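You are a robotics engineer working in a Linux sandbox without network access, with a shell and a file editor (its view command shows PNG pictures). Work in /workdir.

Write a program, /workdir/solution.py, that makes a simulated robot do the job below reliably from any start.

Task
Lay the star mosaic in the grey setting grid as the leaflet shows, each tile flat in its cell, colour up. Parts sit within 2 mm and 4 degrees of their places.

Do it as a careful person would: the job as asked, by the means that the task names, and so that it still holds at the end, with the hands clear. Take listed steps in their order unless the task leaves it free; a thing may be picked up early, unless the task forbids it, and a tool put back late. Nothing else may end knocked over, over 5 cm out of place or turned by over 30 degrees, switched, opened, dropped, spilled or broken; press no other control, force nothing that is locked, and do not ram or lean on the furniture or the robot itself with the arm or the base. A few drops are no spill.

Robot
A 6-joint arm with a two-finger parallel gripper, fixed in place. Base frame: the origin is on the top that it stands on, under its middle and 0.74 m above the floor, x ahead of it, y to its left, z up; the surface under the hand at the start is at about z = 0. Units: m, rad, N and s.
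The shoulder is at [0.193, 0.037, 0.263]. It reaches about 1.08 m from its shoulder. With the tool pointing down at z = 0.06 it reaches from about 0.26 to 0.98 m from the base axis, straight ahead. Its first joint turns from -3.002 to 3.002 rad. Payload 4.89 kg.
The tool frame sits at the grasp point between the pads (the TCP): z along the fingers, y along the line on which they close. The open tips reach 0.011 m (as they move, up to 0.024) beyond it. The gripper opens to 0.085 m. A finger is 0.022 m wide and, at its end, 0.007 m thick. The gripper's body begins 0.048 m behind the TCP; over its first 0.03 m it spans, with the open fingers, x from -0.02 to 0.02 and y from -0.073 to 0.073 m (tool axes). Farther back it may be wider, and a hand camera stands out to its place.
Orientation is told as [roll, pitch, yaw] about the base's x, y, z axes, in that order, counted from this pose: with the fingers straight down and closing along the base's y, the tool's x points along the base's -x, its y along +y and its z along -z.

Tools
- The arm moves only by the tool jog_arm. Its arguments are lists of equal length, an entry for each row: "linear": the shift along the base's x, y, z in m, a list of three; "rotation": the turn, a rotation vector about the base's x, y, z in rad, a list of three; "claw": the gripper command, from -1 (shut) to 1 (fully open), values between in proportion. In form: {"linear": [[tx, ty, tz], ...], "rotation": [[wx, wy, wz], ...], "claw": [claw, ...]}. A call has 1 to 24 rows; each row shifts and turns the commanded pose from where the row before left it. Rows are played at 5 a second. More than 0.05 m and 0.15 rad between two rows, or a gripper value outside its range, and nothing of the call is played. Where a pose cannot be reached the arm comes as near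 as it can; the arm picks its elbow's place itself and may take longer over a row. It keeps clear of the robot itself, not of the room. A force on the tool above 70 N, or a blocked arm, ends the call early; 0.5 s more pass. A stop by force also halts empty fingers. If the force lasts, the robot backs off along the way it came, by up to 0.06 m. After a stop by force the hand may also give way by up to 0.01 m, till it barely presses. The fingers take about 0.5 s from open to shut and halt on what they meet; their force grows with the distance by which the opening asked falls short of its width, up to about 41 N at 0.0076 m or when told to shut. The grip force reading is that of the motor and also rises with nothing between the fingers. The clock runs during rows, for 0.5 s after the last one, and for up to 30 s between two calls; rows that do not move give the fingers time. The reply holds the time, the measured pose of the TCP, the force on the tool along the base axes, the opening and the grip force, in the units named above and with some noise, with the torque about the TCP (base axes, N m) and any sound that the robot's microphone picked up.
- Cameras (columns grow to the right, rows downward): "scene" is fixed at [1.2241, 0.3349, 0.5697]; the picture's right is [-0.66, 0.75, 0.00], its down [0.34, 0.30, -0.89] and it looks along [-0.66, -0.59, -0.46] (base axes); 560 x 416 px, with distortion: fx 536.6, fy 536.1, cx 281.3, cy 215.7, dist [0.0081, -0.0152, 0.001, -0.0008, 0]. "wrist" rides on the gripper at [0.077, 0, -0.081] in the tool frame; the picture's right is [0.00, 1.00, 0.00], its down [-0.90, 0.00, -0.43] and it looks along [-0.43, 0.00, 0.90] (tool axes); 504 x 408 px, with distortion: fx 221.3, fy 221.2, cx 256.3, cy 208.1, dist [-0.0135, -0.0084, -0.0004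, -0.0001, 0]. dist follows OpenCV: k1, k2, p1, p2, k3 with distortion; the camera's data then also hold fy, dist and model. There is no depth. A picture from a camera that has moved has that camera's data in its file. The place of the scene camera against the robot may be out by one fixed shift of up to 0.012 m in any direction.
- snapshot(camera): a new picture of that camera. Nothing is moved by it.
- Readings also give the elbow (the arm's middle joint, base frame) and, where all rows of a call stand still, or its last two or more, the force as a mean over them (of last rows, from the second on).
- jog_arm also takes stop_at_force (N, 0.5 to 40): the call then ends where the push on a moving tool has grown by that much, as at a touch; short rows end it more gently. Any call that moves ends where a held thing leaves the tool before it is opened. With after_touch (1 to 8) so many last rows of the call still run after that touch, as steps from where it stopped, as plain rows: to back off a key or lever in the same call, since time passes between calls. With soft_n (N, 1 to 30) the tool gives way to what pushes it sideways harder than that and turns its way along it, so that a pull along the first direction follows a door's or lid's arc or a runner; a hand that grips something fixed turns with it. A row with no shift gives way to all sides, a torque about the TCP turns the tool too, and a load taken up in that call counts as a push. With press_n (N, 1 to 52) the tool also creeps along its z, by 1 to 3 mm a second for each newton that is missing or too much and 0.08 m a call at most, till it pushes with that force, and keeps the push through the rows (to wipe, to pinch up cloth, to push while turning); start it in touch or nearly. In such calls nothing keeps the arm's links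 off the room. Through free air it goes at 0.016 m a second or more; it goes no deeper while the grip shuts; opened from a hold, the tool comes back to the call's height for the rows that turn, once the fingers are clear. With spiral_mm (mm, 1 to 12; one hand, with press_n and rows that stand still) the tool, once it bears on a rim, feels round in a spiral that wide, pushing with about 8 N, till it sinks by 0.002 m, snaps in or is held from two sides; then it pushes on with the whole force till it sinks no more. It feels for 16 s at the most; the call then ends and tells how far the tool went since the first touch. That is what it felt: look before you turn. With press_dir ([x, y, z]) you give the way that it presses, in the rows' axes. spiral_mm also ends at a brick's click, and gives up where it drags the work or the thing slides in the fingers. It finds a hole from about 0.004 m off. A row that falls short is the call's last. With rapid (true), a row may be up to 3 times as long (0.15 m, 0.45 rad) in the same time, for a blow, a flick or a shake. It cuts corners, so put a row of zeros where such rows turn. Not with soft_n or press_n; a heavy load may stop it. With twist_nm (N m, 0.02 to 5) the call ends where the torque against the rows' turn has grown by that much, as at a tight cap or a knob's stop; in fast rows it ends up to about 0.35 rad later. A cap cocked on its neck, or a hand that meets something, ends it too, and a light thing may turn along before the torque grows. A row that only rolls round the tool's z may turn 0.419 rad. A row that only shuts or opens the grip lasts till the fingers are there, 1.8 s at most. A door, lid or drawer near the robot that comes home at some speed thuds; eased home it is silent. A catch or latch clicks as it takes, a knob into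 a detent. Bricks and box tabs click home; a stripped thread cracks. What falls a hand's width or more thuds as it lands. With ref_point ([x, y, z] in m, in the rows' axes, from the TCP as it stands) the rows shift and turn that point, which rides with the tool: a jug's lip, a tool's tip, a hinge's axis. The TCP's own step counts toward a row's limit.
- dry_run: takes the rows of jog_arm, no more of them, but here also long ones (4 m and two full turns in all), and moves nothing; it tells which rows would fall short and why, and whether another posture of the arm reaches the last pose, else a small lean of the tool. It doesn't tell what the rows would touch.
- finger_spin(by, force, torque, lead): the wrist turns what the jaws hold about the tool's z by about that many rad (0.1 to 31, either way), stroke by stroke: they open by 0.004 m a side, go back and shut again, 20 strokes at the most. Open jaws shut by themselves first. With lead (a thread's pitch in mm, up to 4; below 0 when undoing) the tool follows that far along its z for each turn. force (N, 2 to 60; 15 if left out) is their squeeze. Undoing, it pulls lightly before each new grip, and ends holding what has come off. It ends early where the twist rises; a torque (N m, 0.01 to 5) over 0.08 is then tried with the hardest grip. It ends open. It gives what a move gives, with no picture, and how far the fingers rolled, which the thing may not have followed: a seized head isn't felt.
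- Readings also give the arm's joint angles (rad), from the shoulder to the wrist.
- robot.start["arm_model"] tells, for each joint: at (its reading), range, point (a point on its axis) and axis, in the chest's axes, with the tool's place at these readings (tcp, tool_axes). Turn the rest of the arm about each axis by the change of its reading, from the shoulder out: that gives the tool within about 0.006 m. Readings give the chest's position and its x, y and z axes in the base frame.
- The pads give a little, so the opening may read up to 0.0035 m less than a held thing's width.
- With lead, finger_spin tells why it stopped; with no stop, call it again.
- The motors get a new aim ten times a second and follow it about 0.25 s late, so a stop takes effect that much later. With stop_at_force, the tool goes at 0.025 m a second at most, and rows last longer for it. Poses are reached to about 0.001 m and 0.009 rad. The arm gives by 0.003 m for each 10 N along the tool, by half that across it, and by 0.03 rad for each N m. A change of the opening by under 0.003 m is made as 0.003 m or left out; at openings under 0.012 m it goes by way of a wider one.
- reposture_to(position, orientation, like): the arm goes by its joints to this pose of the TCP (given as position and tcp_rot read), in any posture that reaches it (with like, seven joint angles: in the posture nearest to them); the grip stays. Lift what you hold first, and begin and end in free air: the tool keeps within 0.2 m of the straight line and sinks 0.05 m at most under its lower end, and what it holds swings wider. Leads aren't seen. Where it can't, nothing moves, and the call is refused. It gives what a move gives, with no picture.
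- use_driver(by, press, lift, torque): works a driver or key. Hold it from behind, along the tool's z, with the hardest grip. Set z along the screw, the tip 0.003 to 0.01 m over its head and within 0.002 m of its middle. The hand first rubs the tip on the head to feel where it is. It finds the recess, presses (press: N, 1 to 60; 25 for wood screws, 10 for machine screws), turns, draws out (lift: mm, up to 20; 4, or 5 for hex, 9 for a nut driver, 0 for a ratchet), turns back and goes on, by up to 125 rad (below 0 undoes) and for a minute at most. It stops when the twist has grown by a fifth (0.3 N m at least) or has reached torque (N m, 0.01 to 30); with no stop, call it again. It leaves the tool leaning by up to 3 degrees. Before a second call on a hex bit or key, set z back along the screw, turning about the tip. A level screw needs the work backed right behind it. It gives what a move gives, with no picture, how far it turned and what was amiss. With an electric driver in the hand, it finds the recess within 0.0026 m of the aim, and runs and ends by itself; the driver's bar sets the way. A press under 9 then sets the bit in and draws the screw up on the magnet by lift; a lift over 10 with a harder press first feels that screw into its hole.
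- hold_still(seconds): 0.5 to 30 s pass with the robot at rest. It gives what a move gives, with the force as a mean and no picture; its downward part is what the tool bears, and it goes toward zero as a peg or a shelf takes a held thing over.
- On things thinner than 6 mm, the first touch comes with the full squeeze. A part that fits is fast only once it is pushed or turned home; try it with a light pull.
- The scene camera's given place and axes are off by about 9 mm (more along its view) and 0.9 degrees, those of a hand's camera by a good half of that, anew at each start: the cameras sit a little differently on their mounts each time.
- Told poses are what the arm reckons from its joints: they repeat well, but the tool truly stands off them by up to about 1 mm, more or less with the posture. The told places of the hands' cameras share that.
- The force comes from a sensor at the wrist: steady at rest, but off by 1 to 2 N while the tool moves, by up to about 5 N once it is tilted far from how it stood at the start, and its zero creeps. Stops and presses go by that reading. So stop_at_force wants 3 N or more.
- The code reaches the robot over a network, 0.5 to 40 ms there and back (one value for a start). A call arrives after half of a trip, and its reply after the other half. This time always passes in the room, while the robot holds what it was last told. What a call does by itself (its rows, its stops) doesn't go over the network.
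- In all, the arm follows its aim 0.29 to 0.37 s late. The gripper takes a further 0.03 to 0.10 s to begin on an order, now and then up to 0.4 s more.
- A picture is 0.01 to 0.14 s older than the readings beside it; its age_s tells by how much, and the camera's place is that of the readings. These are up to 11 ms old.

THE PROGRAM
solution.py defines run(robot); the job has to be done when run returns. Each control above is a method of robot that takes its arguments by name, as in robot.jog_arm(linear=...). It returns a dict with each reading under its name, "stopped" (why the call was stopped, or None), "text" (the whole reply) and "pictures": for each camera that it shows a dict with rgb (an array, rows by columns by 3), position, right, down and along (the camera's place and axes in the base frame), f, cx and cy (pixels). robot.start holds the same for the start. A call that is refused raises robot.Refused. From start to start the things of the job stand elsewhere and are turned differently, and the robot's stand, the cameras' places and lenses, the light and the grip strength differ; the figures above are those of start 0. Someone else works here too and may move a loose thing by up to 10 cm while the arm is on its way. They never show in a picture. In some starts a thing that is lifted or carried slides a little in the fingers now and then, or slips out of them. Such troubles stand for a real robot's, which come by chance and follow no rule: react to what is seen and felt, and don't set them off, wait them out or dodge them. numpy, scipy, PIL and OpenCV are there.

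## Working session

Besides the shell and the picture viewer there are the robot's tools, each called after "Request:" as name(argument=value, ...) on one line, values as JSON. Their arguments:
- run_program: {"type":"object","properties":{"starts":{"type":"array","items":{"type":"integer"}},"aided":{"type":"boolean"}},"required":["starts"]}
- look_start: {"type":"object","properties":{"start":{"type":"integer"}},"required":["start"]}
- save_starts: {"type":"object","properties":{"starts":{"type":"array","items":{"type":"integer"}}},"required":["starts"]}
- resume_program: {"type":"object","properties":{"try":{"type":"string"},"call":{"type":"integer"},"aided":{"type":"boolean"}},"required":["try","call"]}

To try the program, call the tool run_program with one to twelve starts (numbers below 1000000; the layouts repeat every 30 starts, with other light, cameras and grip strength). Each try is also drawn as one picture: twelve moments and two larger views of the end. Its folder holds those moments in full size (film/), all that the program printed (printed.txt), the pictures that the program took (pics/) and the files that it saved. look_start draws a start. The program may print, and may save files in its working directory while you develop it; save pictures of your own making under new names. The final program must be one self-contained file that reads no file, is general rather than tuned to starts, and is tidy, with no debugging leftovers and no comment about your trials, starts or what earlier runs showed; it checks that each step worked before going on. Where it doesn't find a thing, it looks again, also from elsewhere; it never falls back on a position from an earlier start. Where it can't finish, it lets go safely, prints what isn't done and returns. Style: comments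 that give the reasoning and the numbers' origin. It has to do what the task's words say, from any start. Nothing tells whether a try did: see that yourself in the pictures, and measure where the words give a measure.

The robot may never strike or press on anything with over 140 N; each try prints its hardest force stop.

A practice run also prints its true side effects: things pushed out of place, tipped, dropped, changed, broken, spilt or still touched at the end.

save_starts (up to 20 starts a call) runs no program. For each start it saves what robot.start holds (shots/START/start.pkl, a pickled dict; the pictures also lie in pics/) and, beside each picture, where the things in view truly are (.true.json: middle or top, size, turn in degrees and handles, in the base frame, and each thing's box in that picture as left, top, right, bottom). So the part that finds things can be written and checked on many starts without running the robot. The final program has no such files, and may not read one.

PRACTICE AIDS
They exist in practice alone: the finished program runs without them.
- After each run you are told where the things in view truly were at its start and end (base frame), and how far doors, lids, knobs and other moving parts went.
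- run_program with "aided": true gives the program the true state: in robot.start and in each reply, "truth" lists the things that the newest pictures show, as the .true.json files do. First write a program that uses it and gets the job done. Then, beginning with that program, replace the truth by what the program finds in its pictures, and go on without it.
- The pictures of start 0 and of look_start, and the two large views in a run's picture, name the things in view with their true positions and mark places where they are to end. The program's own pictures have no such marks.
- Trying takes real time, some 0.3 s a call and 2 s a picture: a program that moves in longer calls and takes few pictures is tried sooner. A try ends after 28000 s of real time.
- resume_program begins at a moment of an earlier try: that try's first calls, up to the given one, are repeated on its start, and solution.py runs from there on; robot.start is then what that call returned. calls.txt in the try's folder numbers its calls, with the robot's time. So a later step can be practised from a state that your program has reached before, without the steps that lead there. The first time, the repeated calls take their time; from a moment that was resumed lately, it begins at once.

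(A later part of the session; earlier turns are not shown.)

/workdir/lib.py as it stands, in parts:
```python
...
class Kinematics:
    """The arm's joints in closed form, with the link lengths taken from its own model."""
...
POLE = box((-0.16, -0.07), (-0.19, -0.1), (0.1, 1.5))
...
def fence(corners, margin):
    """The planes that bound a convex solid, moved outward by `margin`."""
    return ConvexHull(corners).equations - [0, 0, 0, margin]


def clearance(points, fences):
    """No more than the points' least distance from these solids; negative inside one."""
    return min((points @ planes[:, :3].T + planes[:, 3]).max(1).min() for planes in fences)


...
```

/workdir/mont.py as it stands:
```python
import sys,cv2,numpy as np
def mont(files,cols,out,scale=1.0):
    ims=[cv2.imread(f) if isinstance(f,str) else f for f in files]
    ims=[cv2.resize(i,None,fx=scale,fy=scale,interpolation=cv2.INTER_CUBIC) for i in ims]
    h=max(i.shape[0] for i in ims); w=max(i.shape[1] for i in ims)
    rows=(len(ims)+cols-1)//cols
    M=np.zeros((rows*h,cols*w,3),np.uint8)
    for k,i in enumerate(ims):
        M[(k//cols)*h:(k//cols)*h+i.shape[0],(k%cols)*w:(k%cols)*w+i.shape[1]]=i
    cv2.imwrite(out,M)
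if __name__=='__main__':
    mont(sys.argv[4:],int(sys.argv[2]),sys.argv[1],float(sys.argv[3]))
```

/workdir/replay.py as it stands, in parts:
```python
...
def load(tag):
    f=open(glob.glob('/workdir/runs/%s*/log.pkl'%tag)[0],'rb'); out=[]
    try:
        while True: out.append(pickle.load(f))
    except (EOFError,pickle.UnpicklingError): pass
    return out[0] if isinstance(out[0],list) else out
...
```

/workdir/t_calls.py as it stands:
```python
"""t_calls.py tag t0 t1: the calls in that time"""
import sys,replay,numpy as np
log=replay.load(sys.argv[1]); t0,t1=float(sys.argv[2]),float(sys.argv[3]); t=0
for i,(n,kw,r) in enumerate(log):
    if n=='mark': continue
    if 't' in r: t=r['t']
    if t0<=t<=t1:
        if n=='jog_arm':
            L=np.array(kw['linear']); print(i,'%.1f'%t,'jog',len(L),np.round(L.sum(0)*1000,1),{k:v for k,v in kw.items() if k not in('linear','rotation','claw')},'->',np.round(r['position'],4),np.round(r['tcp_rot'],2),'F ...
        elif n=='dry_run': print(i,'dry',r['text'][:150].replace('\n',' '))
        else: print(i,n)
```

```bash
cd /workdir; for s in 130 133 140 149; do echo == $s; grep -h "STATE\|TROUBLE\|rolled\|park\|GONE\|white [0-9]\|drag" runs/022_start$s/dbg.txt | sed 's/STATE//; s/\[[^]]*\]//; s/  */ /g' | cut -c1-90 | tr '\n' ';' | sed 's/; \(blue\|green\|white tr\|red\|yellow\)/\n\1/g'; echo; done
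```

```text
== 130
 blue diamond tilt 0 t=92; park True -0.8 tilt 45; rolled False [-0.5 0.1 -0.2]
blue diamond tilt 0 t=138; park True -0.5 tilt 45; rolled False [ 0.4 -0.1 0.3]
blue diamond tilt 0 t=177; park True -1.0 tilt 45; rolled False [-0. 0.2 0.1]
blue diamond tilt 0 t=224; park True -0.3 tilt 45; rolled False [-0.1 0. -0.2]
blue diamond tilt 0 t=260; park True -0.5 tilt 45; rolled False [-0.3 0.4 0.2]
blue diamond tilt 0 t=298; park True -1.1 tilt 45; rolled False [-0.5 0.1 0.1]
blue diamond tilt 0 t=335; park True 0.7 tilt 45; rolled False [0.1 0.4 0.1]
blue diamond tilt 0 t=392; park True -0.8 tilt 45; rolled False [-0.6 0.7 -0.3]
blue diamond tilt 0 t=436; park True -0.6 tilt 45; rolled False [-0.1 0.3 -0.1]
green bar tilt 0 t=487; park True -0.6 tilt 45; rolled False [-0.2 -0.1 -0.1]
green bar tilt 90 t=539; park True 0.9 tilt 45; rolled False [0.2 0.1 0.3]
green bar tilt 180 t=590; park True 0.3 tilt 45; rolled False [-0.2 0.3 -0.5]
green bar tilt 180 t=651; park True 0.8 tilt 45; rolled False [-0.3 0.5 0.1]
green bar tilt 180 t=692; park True 0.3 tilt 45; rolled False [0.1 0.3 0.1]
green bar tilt 180 t=763; park True -0.0 tilt 45; rolled False [0.6 0.4 0.3]
green bar tilt 180 t=803; park True 0.1 tilt 45; rolled False [-0.6 -0.2 -0.2]
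green bar tilt 180 t=858; park True -0.2 tilt 45; rolled False [ 0.1 -0.2 -0.1]
green bar tilt 180 t=898; park True 0.1 tilt 45; rolled False [-0. 0.8 -0.1]; white 1.13 68
white triangle tilt 0 t=955; park True 7.2 tilt 45; rolled False [ 0.1 -0.6 -0.2]; white 1.21 64; white 1.23 68
white triangle tilt 0 t=1001; park True 7.9 tilt 45; rolled False [ 0.2 -0. 0.2]; white 1.20 61; white 1.21 62
white triangle tilt 0 t=1044;TROUBLE the arm did not get through: stopped in row 16: the held thing left the tool; the ; white 1.18 68
white triangle tilt 0 t=1069;TROUBLE the fingers did not close on the sides of the white triangle; white 1.20 68; white 1.20 68
white triangle tilt 0 t=1094; park True -1.2 tilt 45; rolled False [-0.4 0.3 -0.6]; white 1.20 61; white 1.23 68
white triangle tilt 0 t=1139; park True -1.2 tilt 45; rolled False [ 0.4 -0.1 -0.2]; white 1.40 68
white triangle tilt 0 t=1187; park True 0.4 tilt 45; rolled False [-0.3 0.4 0.2]; white 1.20 61; white 1.21 68
white triangle tilt 0 t=1231; park True -1.1 tilt 45; rolled False [-0.7 0.6 -0. ]; white 1.38 62; white 1.40 62
white triangle tilt 0 t=1280; park True 8.4 tilt 45; rolled False [-0.1 0.4 -0.1]
red square tilt 0 t=1313; park True -1.0 tilt 45; rolled False [-0.4 0.3 0.5]
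red square tilt 0 t=1357;TROUBLE the arm did not get through: stopped in row 6: the held thing left the tool; the c
red square tilt 0 t=1380; park True -1.0 tilt 45; rolled False [ 0.3 -0.2 0.4]
red square tilt 0 t=1425; park True -0.4 tilt 45; rolled False [-0. -0.6 0.1]
red square tilt 0 t=1468; park True -1.0 tilt 45; rolled False [-0.4 -0.3 -0.1]
red square tilt 0 t=1511; park True -0.3 tilt 45; rolled False [-0.2 -0.4 -0.2]
red square tilt 0 t=1551; park True -0.5 tilt 45; rolled False [ 0.1 0. -0.2]
red square tilt 0 t=1609; park True -0.6 tilt 45; rolled False [0.4 0. 0.1]
red square tilt 0 t=1654; park True -0.6 tilt 45; rolled False [-0.1 0.5 0.2]
yellow diamond tilt 23 t=1711;TROUBLE there is no place to put the yellow diamond down; park True 8.9 tilt 47; rolled False [-0.2 -0.1 -0. ]
yellow diamond tilt 0 t=1766; park True -0.7 tilt 45; rolled False [ 0.3 -0.2 -0.3]
yellow diamond tilt 0 t=1810; park True -1.3 tilt 45; rolled False [0.5 0.3 0.1]
yellow diamond tilt 3 t=1849; park True -1.4 tilt 45; rolled False [-0.1 -0.2 0. ]
yellow diamond tilt 0 t=1887; park True -0.7 tilt 45; rolled False [-0.1 0.3 0. ]
yellow diamond tilt 0 t=1926; park True -0.7 tilt 45; rolled False [-0.5 -0.1 -0.2]
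yellow diamond tilt 0 t=1963;TROUBLE the arm did not get through: stopped in row 6: the held thing left the tool; the c
yellow diamond tilt 90 t=1989; park True 0.5 tilt 45; rolled False [-0.2 -0.3 0.2]
yellow diamond tilt 180 t=2024; park True -0.2 tilt 45; rolled False [-0.1 -0.2 -0.1];
== 133
TROUBLE the grid is not where it was seen
blue diamond tilt 0 t=109; park True -1.6 tilt 45; rolled False [ 0.1 -0.1 0.1]
blue diamond tilt 0 t=153; park True -1.3 tilt 45; rolled False [-0.3 0.2 0.3]
blue diamond tilt 0 t=193; park True -1.2 tilt 45; rolled False [ 0.1 -0.3 0.1]
blue diamond tilt 0 t=231; park True -1.0 tilt 45; rolled False [ 0.3 -0.2 -0.1]
blue diamond tilt 0 t=270; park True -1.3 tilt 45; rolled False [ 0.7 -1.1 -0.1]
blue diamond tilt 0 t=307; park True 0.2 tilt 45; rolled False [ 0.1 -0. -0. ]
blue diamond tilt 0 t=361; park True -1.1 tilt 45; rolled False [-0.4 -0.1 0.6]
blue diamond tilt 0 t=397; park True -1.1 tilt 45; rolled False [-0.2 -0.4 -0.5]
blue diamond tilt 0 t=446; park True -0.6 tilt 45; rolled False [0.1 0.2 0. ]
green bar tilt 0 t=492; park True -0.8 tilt 45; rolled False [-0.4 -0.1 -0.4]
green bar tilt 90 t=528; park True -0.3 tilt 45; rolled False [-0. -0.4 0.2]
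green bar tilt 180 t=572;TROUBLE the arm did not get through: stopped in row 6: the held thing left the tool; the c
green bar tilt 180 t=597; park True 0.1 tilt 45; rolled False [-0.3 0.1 -0.1]
green bar tilt 180 t=649;TROUBLE the arm did not get through: stopped in row 5: the held thing left the tool; the c
green bar tilt 180 t=680; park True -0.3 tilt 45; rolled False [-0.3 0.1 -0.1]
green bar tilt 180 t=728; park True -0.2 tilt 45; rolled False [-0.9 -0.5 0.2]
green bar tilt 180 t=764; park True 0.0 tilt 45; rolled False [0.2 0.4 0.2]
green bar tilt 180 t=806; park True 0.3 tilt 45; rolled False [-0.1 0.5 -0.3]; white 1.32 68
white triangle tilt 0 t=841; park True 0.7 tilt 45; rolled False [ 0. 0.5 -0.2]; white 1.28 59; white 1.28 62
white triangle tilt 0 t=877; park True -1.7 tilt 45; rolled False [ 0.6 -0.2 0.1]; white 1.16 63; white 1.15 68
white triangle tilt 0 t=934; park True -1.4 tilt 45; rolled False [ 0.1 -0.3 0. ]; white 1.26 64; white 1.23 67
white triangle tilt 0 t=977; park True -1.8 tilt 45; rolled False [ 0.4 -0.1 -0.2]; white 1.14 63; white 1.16 68
white triangle tilt 0 t=1026; park True -1.3 tilt 45; rolled False [0.2 0.1 0. ]; white 1.26 62; white 1.26 64
white triangle tilt 0 t=1068; park True -2.2 tilt 45; rolled False [-0.4 0.3 -0.3]; white 1.15 63; white 1.16 68
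white triangle tilt 0 t=1125; park True -1.5 tilt 45; rolled False [ 0.1 0.4 -0.2]; white 1.07 62; white 1.10 66
white triangle tilt 0 t=1174;TROUBLE a finger met something beside the white triangle; white 1.05 67; white 1.10 66
white triangle tilt 0 t=1205;TROUBLE a finger met something beside the white triangle
red square tilt 0 t=1237; park True -1.0 tilt 45; rolled False [-0.2 -0. 0.2]
red square tilt 0 t=1282; park True -1.2 tilt 45; rolled False [-0.5 0.1 -0. ]
red square tilt 0 t=1326;TROUBLE the arm did not get through: stopped in row 6: the held thing left the tool; the c
red square tilt 0 t=1349; park True -1.8 tilt 45; rolled False [0.1 0.7 0.1]
red square tilt 0 t=1389;TROUBLE the arm did not get through: stopped in row 5: the held thing left the tool; the c
red square tilt 0 t=1421; park True -1.2 tilt 45; rolled False [-0.2 0.2 -0.2]
red square tilt 0 t=1475;TROUBLE the arm did not get through: stopped in row 6: the held thing left the tool; the c
red square tilt 0 t=1497; park True -0.7 tilt 45; rolled False [-0.2 0.6 -0.4]
red square tilt 0 t=1541; park True -1.4 tilt 45; rolled False [ 0.4 0.1 -0. ]
yellow diamond tilt 0 t=1577; park True -1.2 tilt 45; rolled False [ 0.2 0.2 -0.5]
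yellow diamond tilt 0 t=1613; park True -1.3 tilt 45; rolled False [-0.6 -0.1 -0.3]
yellow diamond tilt 0 t=1653; park True -1.6 tilt 45; rolled False [-0.3 0.2 0.2]
yellow diamond tilt 0 t=1699; park True -1.0 tilt 45; rolled False [-0. 0.3 -0.4]
yellow diamond tilt 0 t=1737; park True -0.6 tilt 45; rolled False [ 0.3 -0.1 0. ]
yellow diamond tilt 7 t=1774; park True 1.8 tilt 45; rolled False [-0.5 0. -0.5]
yellow diamond tilt 0 t=1810; park True -1.1 tilt 45; rolled True [ 7.8 -7.1 -0. ]
yellow diamond tilt 0 t=1851; park True -1.7 tilt 45; rolled False [-0.6 0.1 -0.4]
yellow diamond tilt 0 t=1892; park True 0.5 tilt 45; rolled False [-0.3 -0.5 -0.5];
== 140
 blue diamond tilt 0 t=51; park True -1.1 tilt 45; rolled False [-0.4 0.9 -0.2]
blue diamond tilt 0 t=97; park True -0.2 tilt 45; rolled False [ 0.3 0. -0. ]
blue diamond tilt 0 t=134; park True -0.6 tilt 45; rolled False [ 0.2 0.4 -0.4]
blue diamond tilt 7 t=178; park True 0.9 tilt 45; rolled False [ 0.2 -0.6 -0.1]
blue diamond tilt 0 t=219; park True -0.1 tilt 45; rolled False [-0.1 0.3 -0. ]
blue diamond tilt 0 t=257; park True -0.5 tilt 45; rolled False [ 0.1 0.2 -0.4]
blue diamond tilt 0 t=311; park True -0.4 tilt 45; rolled False [ 0.5 0.6 -0.5]
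blue diamond tilt 0 t=347; park True -0.3 tilt 45; rolled False [-0. 0.5 -0. ]
blue diamond tilt 0 t=384; park True -0.4 tilt 45; rolled False [-0.4 -0.3 -0.4]
green bar tilt 0 t=432; park True -1.7 tilt 56; rolled False [ 0. -0.1 -0.3];TROUBLE the arm did not get through: None;TROUBLE the arm did not get through: None;TROUBLE the arm did not get through: None;TROUBLE the arm did not get through: None;TROUBLE the arm did not get through: None;TROUBLE the arm did not get through: None;TROUBLE the arm did not get through: None;TROUBLE the arm did not get through: None;TROUBLE the arm did not get through: None;
== 149
 blue diamond tilt 0 t=52; park True -0.5 tilt 45; rolled False [-0.1 0.2 -0.7]
blue diamond tilt 0 t=100; park True -0.7 tilt 45; rolled False [ 0.3 0.2 -0.2]
blue diamond tilt 0 t=137; park True -0.2 tilt 45; rolled False [ 0.3 0.2 -0.1]
blue diamond tilt 0 t=175; park True -1.0 tilt 45; rolled False [-0.3 -0.6 -0.6]
blue diamond tilt 0 t=213; park True -0.0 tilt 45; rolled False [-0. -0.1 -0.3]
blue diamond tilt 0 t=252; park True -1.0 tilt 45; rolled False [ 0. -0.4 0.1]
blue diamond tilt 0 t=293; park True -0.5 tilt 45; rolled False [-0.3 -0.1 -0.6]
blue diamond tilt 0 t=341; park True -0.6 tilt 45; rolled False [-0.3 0. -0.4]
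blue diamond tilt 0 t=384; park True -0.7 tilt 45; rolled False [-0.4 0.6 -0.1]
green bar tilt 0 t=436; park True -1.4 tilt 45; rolled False [-0.2 -0.5 0.4]
green bar tilt 90 t=486; park True -0.2 tilt 45; rolled False [-0.4 -0.3 -0.2]
green bar tilt 180 t=530; park True -0.3 tilt 45; rolled False [0.1 0.4 0.5]
green bar tilt 180 t=576; park True 0.1 tilt 45; rolled False [ 0.3 -0. -0. ]
green bar tilt 180 t=614; park True -0.1 tilt 45; rolled False [ 0.4 0.2 -0.2]
green bar tilt 180 t=654; park True -0.1 tilt 45; rolled False [-0.1 -0.2 0. ]
green bar tilt 180 t=693; park True -0.1 tilt 45; rolled False [-0.3 -0.1 -0.1]
green bar tilt 180 t=733; park True -0.0 tilt 45; rolled False [-0.7 -0.4 -0.6]
green bar tilt 180 t=784;TROUBLE the arm did not get through: stopped in row 12: the held thing left the tool; the ; white 1.24 68
white triangle tilt 0 t=818; park True -1.3 tilt 45; rolled False [-0.5 0.3 -0.3]; white 1.27 62; white 1.26 68
white triangle tilt 0 t=871; park True -1.6 tilt 45; rolled False [-0.5 0.2 -0.2]; white 1.22 62; white 1.22 68
white triangle tilt 0 t=933; park True -1.4 tilt 45; rolled False [-0.1 0.1 -0.3]; white 1.21 61; white 1.22 68
white triangle tilt 0 t=988; park True -1.6 tilt 45; rolled False [ 0.1 -0.6 0.1]; white 1.23 63; white 1.22 68
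white triangle tilt 0 t=1035; park True -1.7 tilt 45; rolled False [ 0. -0.3 -0.2]; white 1.19 61; white 1.19 68
white triangle tilt 0 t=1076; park True -2.0 tilt 45; rolled False [-0.4 -0.2 -0.3]; white 1.20 62; white 1.20 68
white triangle tilt 0 t=1120;TROUBLE the arm did not get through: stopped in row 6: the held thing left the tool; the c; white 1.22 67
white triangle tilt 0 t=1138; park True 0.7 tilt 45; rolled False [ 0.3 -0.1 0.4]; white 1.20 62; white 1.20 68
white triangle tilt 0 t=1175;TROUBLE the fingers did not close on the sides of the white triangle
red square tilt 0 t=1213; park True 0.7 tilt 47; rolled False [ 0.3 0.1 -0.7]
red square tilt 0 t=1262; park True -0.9 tilt 49; rolled False [ 0.1 -0.1 -0.4]
red square tilt 0 t=1332; park True -0.4 tilt 49; rolled False [ 0.2 0.3 -0.4]
red square tilt 0 t=1382; park True -0.2 tilt 49; rolled False [ 0.5 -0. -0.6]
red square tilt 0 t=1430; park True -0.3 tilt 49; rolled False [ 0.4 -0.1 -0.1]
red square tilt 0 t=1485;TROUBLE a red square cannot be reached; GONE
yellow diamond tilt 0 t=1508; park True -0.8 tilt 45; rolled False [-0.4 0.3 -0. ]
yellow diamond tilt 7 t=1550;TROUBLE the arm did not get through: stopped in row 11: the held thing left the tool; the 
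yellow diamond tilt 171 t=1582;TROUBLE a yellow diamond cannot be reached
yellow diamond tilt 173 t=1600;TROUBLE a yellow diamond cannot be reached
yellow diamond tilt 174 t=1623;TROUBLE a yellow diamond cannot be reached
yellow diamond tilt 171 t=1641;TROUBLE a yellow diamond cannot be reached
yellow diamond tilt 174 t=1662;TROUBLE a yellow diamond cannot be reached
yellow diamond tilt 174 t=1683;TROUBLE a yellow diamond cannot be reached
yellow diamond tilt 173 t=1699;TROUBLE a yellow diamond cannot be reached;
```

```bash
cd /workdir; python t_calls.py 022_start140 452 475 | cut -c1-260 | head -24; tail -22 runs/022_start149/dbg.txt | cut -c1-150; cat t_pics.py t_snaps.py | head -40
```

```text
233 457.2 jog 24 [-26.8  31.8  -1.5] {'stop_at_force': 8} -> [ 0.0299 -0.634   0.031 ] [ 0.9   0.44 -1.95] F [0.8, -0.3, 1.3] w 0.0223 None
234 458.0 jog 1 [0. 0. 0.] {'stop_at_force': 8} -> [ 0.0299 -0.6341  0.031 ] [ 0.9   0.44 -1.95] F [1.1, -0.1, 1.5] w 0.0223 None
235 459.8 jog 7 [ 0.   0.  61.9] {} -> [ 0.0299 -0.6339  0.0815] [ 0.9   0.44 -1.95] F [0.4, 0.1, 0.8] w 0.0223 None
236 461.1 jog 2 [0. 0. 0.] {} -> [ 0.0299 -0.6339  0.0815] [ 0.9   0.44 -1.95] F [0.5, 0.4, 0.7] w 0.0285 None
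237 462.3 jog 4 [ 0.   0.  13.6] {} -> [ 0.0299 -0.6339  0.0815] [ 0.9   0.44 -1.95] F [0.6, -0.1, 0.9] w 0.0285 None
238 463.3 jog 2 [0. 0. 0.] {} -> [ 0.0299 -0.6339  0.0814] [ 0.9   0.44 -1.95] F [0.4, 0.0, 0.9] w 0.0344 None
239 464.5 jog 4 [ 0.   0.  15.4] {} -> [ 0.0299 -0.6339  0.0814] [ 0.9   0.44 -1.95] F [0.5, 0.3, 0.6] w 0.0344 None
240 465.8 jog 2 [0. 0. 0.] {} -> [ 0.0299 -0.6339  0.0814] [ 0.9   0.44 -1.95] F [0.6, 0.2, 0.7] w 0.0403 None
241 467.0 jog 4 [ 0.   0.  17.2] {} -> [ 0.0299 -0.6339  0.0814] [ 0.9   0.44 -1.95] F [0.6, 0.3, 0.9] w 0.0403 None
242 468.2 jog 2 [0. 0. 0.] {} -> [ 0.0299 -0.6339  0.0813] [ 0.9   0.44 -1.95] F [0.7, 0.3, 0.9] w 0.0465 None
243 469.4 jog 4 [ 0.   0.  18.9] {} -> [ 0.0299 -0.6339  0.0813] [ 0.9   0.44 -1.95] F [0.4, 0.1, 0.6] w 0.0465 None
244 470.7 jog 2 [0. 0. 0.] {} -> [ 0.0299 -0.6339  0.0813] [ 0.9   0.44 -1.95] F [0.6, 0.2, 0.7] w 0.0524 None
245 471.9 jog 5 [ 0.   0.  20.5] {} -> [ 0.0299 -0.6339  0.0813] [ 0.9   0.44 -1.95] F [0.7, 0.3, 1.0] w 0.0524 None
246 473.1 jog 2 [0. 0. 0.] {} -> [ 0.0299 -0.6338  0.0812] [ 0.9   0.44 -1.95] F [0.6, 0.3, 1.0] w 0.0583 None
247 474.3 jog 5 [ 0.   0.  21.9] {} -> [ 0.0299 -0.6338  0.0812] [ 0.9   0.44 -1.95] F [0.6, 0.2, 1.0] w 0.0583 None
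STATE yellow diamond tilt 174 [ 0.873 -0.14   0.002] t=1623
TROUBLE a yellow diamond cannot be reached
   body 0.95 n1 tilt 175 low 0 | settled 0.00 n0 0.98
   follow 0.00 0 tilt 2
   body 0.87 n2 tilt 171 low 0 | settled 0.00 n0 0.37
STATE yellow diamond tilt 171 [ 0.872 -0.139  0.002] t=1641
TROUBLE a yellow diamond cannot be reached
   body 0.95 n1 tilt 175 low 0 | settled 0.00 n0 0.47
   follow 0.00 0 tilt 4
   body 0.80 n2 tilt 174 low -0 | settled 0.00 n0 0.48
STATE yellow diamond tilt 174 [ 0.87  -0.141  0.002] t=1662
TROUBLE a yellow diamond cannot be reached
   body 0.92 n1 tilt 162 low -3 | settled 0.00 n0 0.95
   follow 0.00 0 tilt 17
   body 0.80 n2 tilt 174 low -0 | settled 0.00 n0 0.68
STATE yellow diamond tilt 174 [ 0.871 -0.141  0.001] t=1683
TROUBLE a yellow diamond cannot be reached
   body 0.94 n1 tilt 174 low -0 | settled 0.00 n0 0.77
   follow 0.00 0 tilt 6
   body 0.86 n2 tilt 173 low -0 | settled 0.00 n0 0.36
STATE yellow diamond tilt 173 [ 0.873 -0.139  0.002] t=1699
TROUBLE a yellow diamond cannot be reached
"""t_pics.py out cols scale tag:call ... """
import sys,replay,cv2
from mont import mont
ims=[];logs={}
for a in sys.argv[4:]:
    tag,i=a.split(':')
    if tag not in logs: logs[tag]=replay.load(tag)
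    r=replay.unstrip(logs[tag][int(i)][2]); im=list(r['pictures'].values())[0]['rgb'][...,::-1].copy()
    cv2.putText(im,a,(5,15),0,.5,(0,255,255),1); ims.append(im)
mont(ims,int(sys.argv[2]),sys.argv[1],float(sys.argv[3]))
"""t_snaps.py tag t0 n: numbers of the next n snapshots"""
import sys,replay
def snaps(tag,t0,n):
    t=0;out=[]
    for i,(name,kw,r) in enumerate(replay.load(tag)):
        if name!='mark' and 't' in r: t=r['t']
        if name=='snapshot' and t>=t0 and len(out)<n: out.append(i)
    return out
if __name__=='__main__':
    a=sys.argv[1:]
    print(' '.join('%s:%d'%(a[k],i) for k in range(0,len(a),3) for i in snaps(a[k],float(a[k+1]),int(a[k+2]))))
```

View /workdir/runs/022_start149/film.png

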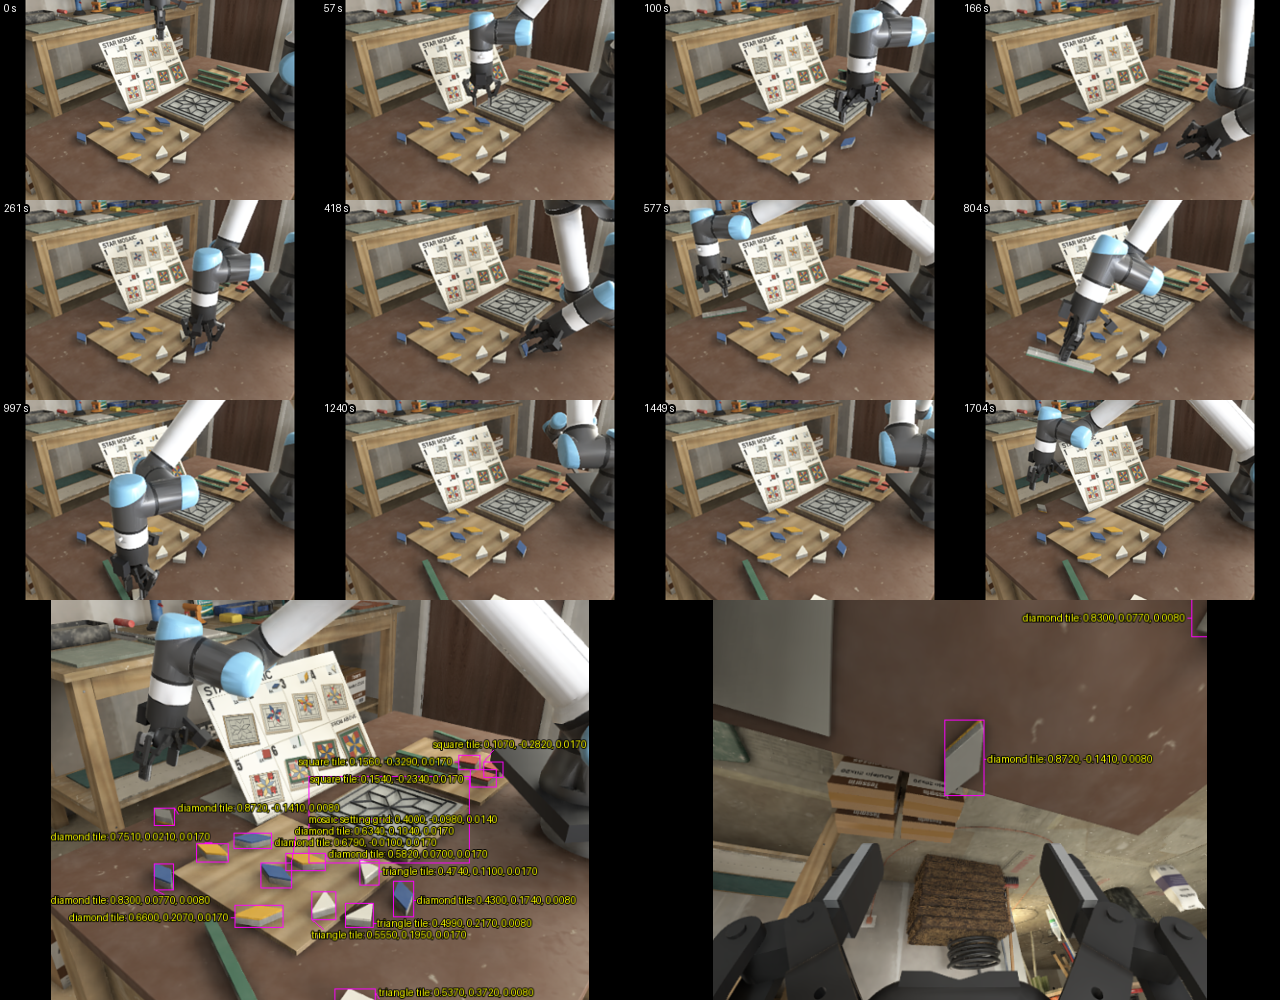

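```bash
cd /workdir; cat > /tmp/t.py <<'EOF'
import replay,numpy as np
log=replay.load('022_start140')
for i in range(220,238):
    n,kw,r=log[i]
    print(i,n,np.round(r.get('joint angles',[]),2),np.round(r.get('position',[]),3),(r['text'][:420] if n=='dry_run' or i==235 else ''))
print(log[0][2]['arm_model']['range'])
EOF
python /tmp/t.py
```

```text
220 dry_run [] [] every row is in reach
221 jog_arm [-1.72  0.26  0.    2.23  2.51  1.87 -0.19] [ 0.054 -0.456  0.132] 
222 snapshot [] [] 
223 dry_run [] [] every row is in reach
224 jog_arm [-1.83  0.71  0.    1.59  1.54  1.78 -0.21] [ 0.022 -0.483  0.081] 
225 jog_arm [-1.85  0.72  0.    1.76  1.71  1.79 -0.22] [ 0.02  -0.438  0.035] 
226 jog_arm [-1.85  0.72  0.    1.76  1.71  1.79 -0.22] [ 0.02  -0.438  0.035] 
227 dry_run [] [] every row is in reach
228 jog_arm [-1.83  0.71  0.    1.61  1.55  1.78 -0.21] [ 0.022 -0.478  0.08 ] 
229 dry_run [] [] every row is in reach
230 jog_arm [-2.07  0.82  0.    1.53  1.78  0.73 -0.16] [ 0.057 -0.666  0.089] 
231 jog_arm [-2.07  0.92  0.    1.53  1.88  0.73 -0.16] [ 0.057 -0.666  0.033] 
232 jog_arm [-2.07  0.92  0.    1.52  1.87  0.73 -0.16] [ 0.057 -0.666  0.033] 
233 jog_arm [-2.13  0.88  0.    1.59  1.85  0.76 -0.24] [ 0.03  -0.634  0.031] 
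234 jog_arm [-2.13  0.88  0.    1.59  1.85  0.76 -0.24] [ 0.03  -0.634  0.031] 
235 jog_arm [-2.13  0.79  0.    1.6   1.76  0.76 -0.23] [ 0.03  -0.634  0.082] t: 459.8
position: [0.0299, -0.6339, 0.0815]
tcp_rot: [0.897, 0.445, -1.946]
wrist_force: [0.4, 0.1, 0.8]
wrist_torque: [0.06, 0.24, -0.06]
gripper_width: 0.0223
grip_force: 0.0
joint angles: [-2.126, 0.792, 0.0, 1.595, 1.765, 0.764, -0.234]
elbow: [-0.0932, -0.2612, 0.562]
out of reach, approached as far as the arm can: row 6 (row 6: the arm would meet the robot's body; short by 0.012 m and 0.0 rad)
joints allow a t
236 jog_arm [-2.13  0.79  0.    1.59  1.76  0.76 -0.23] [ 0.03  -0.634  0.082] 
237 jog_arm [-2.13  0.79  0.    1.59  1.76  0.76 -0.23] [ 0.03  -0.634  0.082] 
[[-2.96706, 2.96706], [-1.65806, 1.95477], [0.0, 0.0], [0.03491, 2.86234], [-1.15192, 4.76475], [-2.96706, 2.96706], [-3.05433, 3.05433]]
```

```bash
cd /workdir; cat > /tmp/t.py <<'EOF'
import replay,numpy as np,glob,os,lib,pickle
from lib import *
def cl(K,j,elbow):
    swing=j[0]; side=np.array([-np.sin(swing),np.cos(swing),0]); off=(elbow-K.shoulder)@side
    seg=np.linspace(K.shoulder+off*side,elbow,30)
    c=POLE.mean(0)[:2]
    return off,np.linalg.norm(seg[:,:2]-c,axis=1).min(),clearance(seg,[fence(POLE,0)]),K.shoulder
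for d in sorted(glob.glob('runs/02[012]_*')):
    tag=os.path.basename(d); f=open(d+'/log.pkl','rb'); K=None; best=(9,); seen=set()
    while True:
        try: n,kw,r=pickle.load(f)
        except Exception: break
        if n=='start': K=Kinematics(r)
        if n=='mark' or 'joint angles' not in r: continue
        j=np.array(r['joint angles']); c=cl(K,j,np.array(r['elbow']))
        if "robot's body" in r.get('text','') and n=='jog_arm':
            k=tuple(np.round(j[:2],1))
            if k not in seen: print(tag,'BODY',np.round(j,2),np.round(c[:3],3)); seen.add(k)
        elif c[1]<best[0]: best=(c[1],c[2],np.round(j[:2],2))
    if best[0]<.17: print(tag,np.round(best[:2],3),best[2],np.round(K.shoulder,3))
EOF
OMP_NUM_THREADS=1 timeout 500 python /tmp/t.py
```

```text
020_start107 [0.138 0.084] [ 0.08 -1.17] [ 0.06  -0.     0.263]
020_start111 [0.152 0.105] [-1.84  0.29] [ 0.06  -0.     0.263]
020_start124 [0.126 0.068] [ 0.14 -0.92] [ 0.06  -0.     0.263]
020_start125 [0.143 0.097] [-1.82  0.4 ] [0.06  0.    0.263]
020_start128 [0.138 0.076] [-1.84  0.57] [ 0.06  -0.     0.263]
020_start131 [0.144 0.099] [-1.83  0.35] [ 0.06  -0.     0.263]
020_start133 [0.137 0.091] [-1.85  0.4 ] [ 0.06  -0.     0.263]
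020_start149 [0.139 0.094] [-1.85  0.38] [ 0.06  -0.     0.263]
020_start61 [0.108 0.037] [-1.99  0.76] [0.06  0.    0.263]
020_start72 [0.151 0.073] [ 0.82 -0.18] [0.06  0.    0.263]
020_start74 [0.137 0.076] [-1.84  0.56] [ 0.06  -0.     0.263]
021_start107 BODY [ 1.22 -0.28  0.    2.13  1.85  1.57  0.55] [0.007 0.134 0.084]
021_start107 [0.111 0.042] [-1.97  0.76] [ 0.06  -0.     0.263]
021_start127 BODY [ 1.2  -0.29  0.    2.14  1.85  1.57  1.95] [0.007 0.13  0.08 ]
021_start127 [0.106 0.035] [-2.    0.73] [0.06  0.    0.263]
021_start130 [0.137 0.073] [-1.84  0.6 ] [ 0.06  -0.     0.263]
021_start133 [0.108 0.038] [-1.99  0.76] [ 0.06  -0.     0.263]
021_start135 BODY [ 1.16 -0.29  0.    2.14  1.85  1.57 -1.95] [0.007 0.127 0.076]
021_start135 [0.116 0.045] [-1.95  0.75] [0.06  0.    0.263]
021_start136 [0.109 0.039] [-1.98  0.77] [0.06  0.    0.263]
021_start139 BODY [ 1.21 -0.28  0.    2.13  1.85  1.57 -2.71] [0.007 0.132 0.082]
021_start139 [0.112 0.041] [-1.97  0.77] [ 0.06  -0.     0.263]
021_start140 BODY [ 1.2  -0.29  0.    2.13  1.85  1.57  2.02] [0.007 0.13  0.08 ]
021_start140 [0.112 0.042] [-1.97  0.77] [ 0.06  -0.     0.263]
021_start143 [0.117 0.047] [-1.94  0.72] [0.06  0.    0.263]
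021_start147 [0.118 0.047] [-1.94  0.83] [0.06  0.    0.263]
021_start149 [0.135 0.073] [-1.85  0.57] [ 0.06  -0.     0.263]
022_start130 [0.119 0.048] [-1.94  0.84] [ 0.06  -0.     0.263]
022_start140 BODY [-2.13  0.79  0.    1.6   1.76  0.76 -0.23] [0.007 0.08  0.015]
022_start140 [0.079 0.014] [-2.13  0.79] [ 0.06  -0.     0.263]
022_start149 [0.102 0.034] [-2.02  0.74] [ 0.06  -0.     0.263]
```

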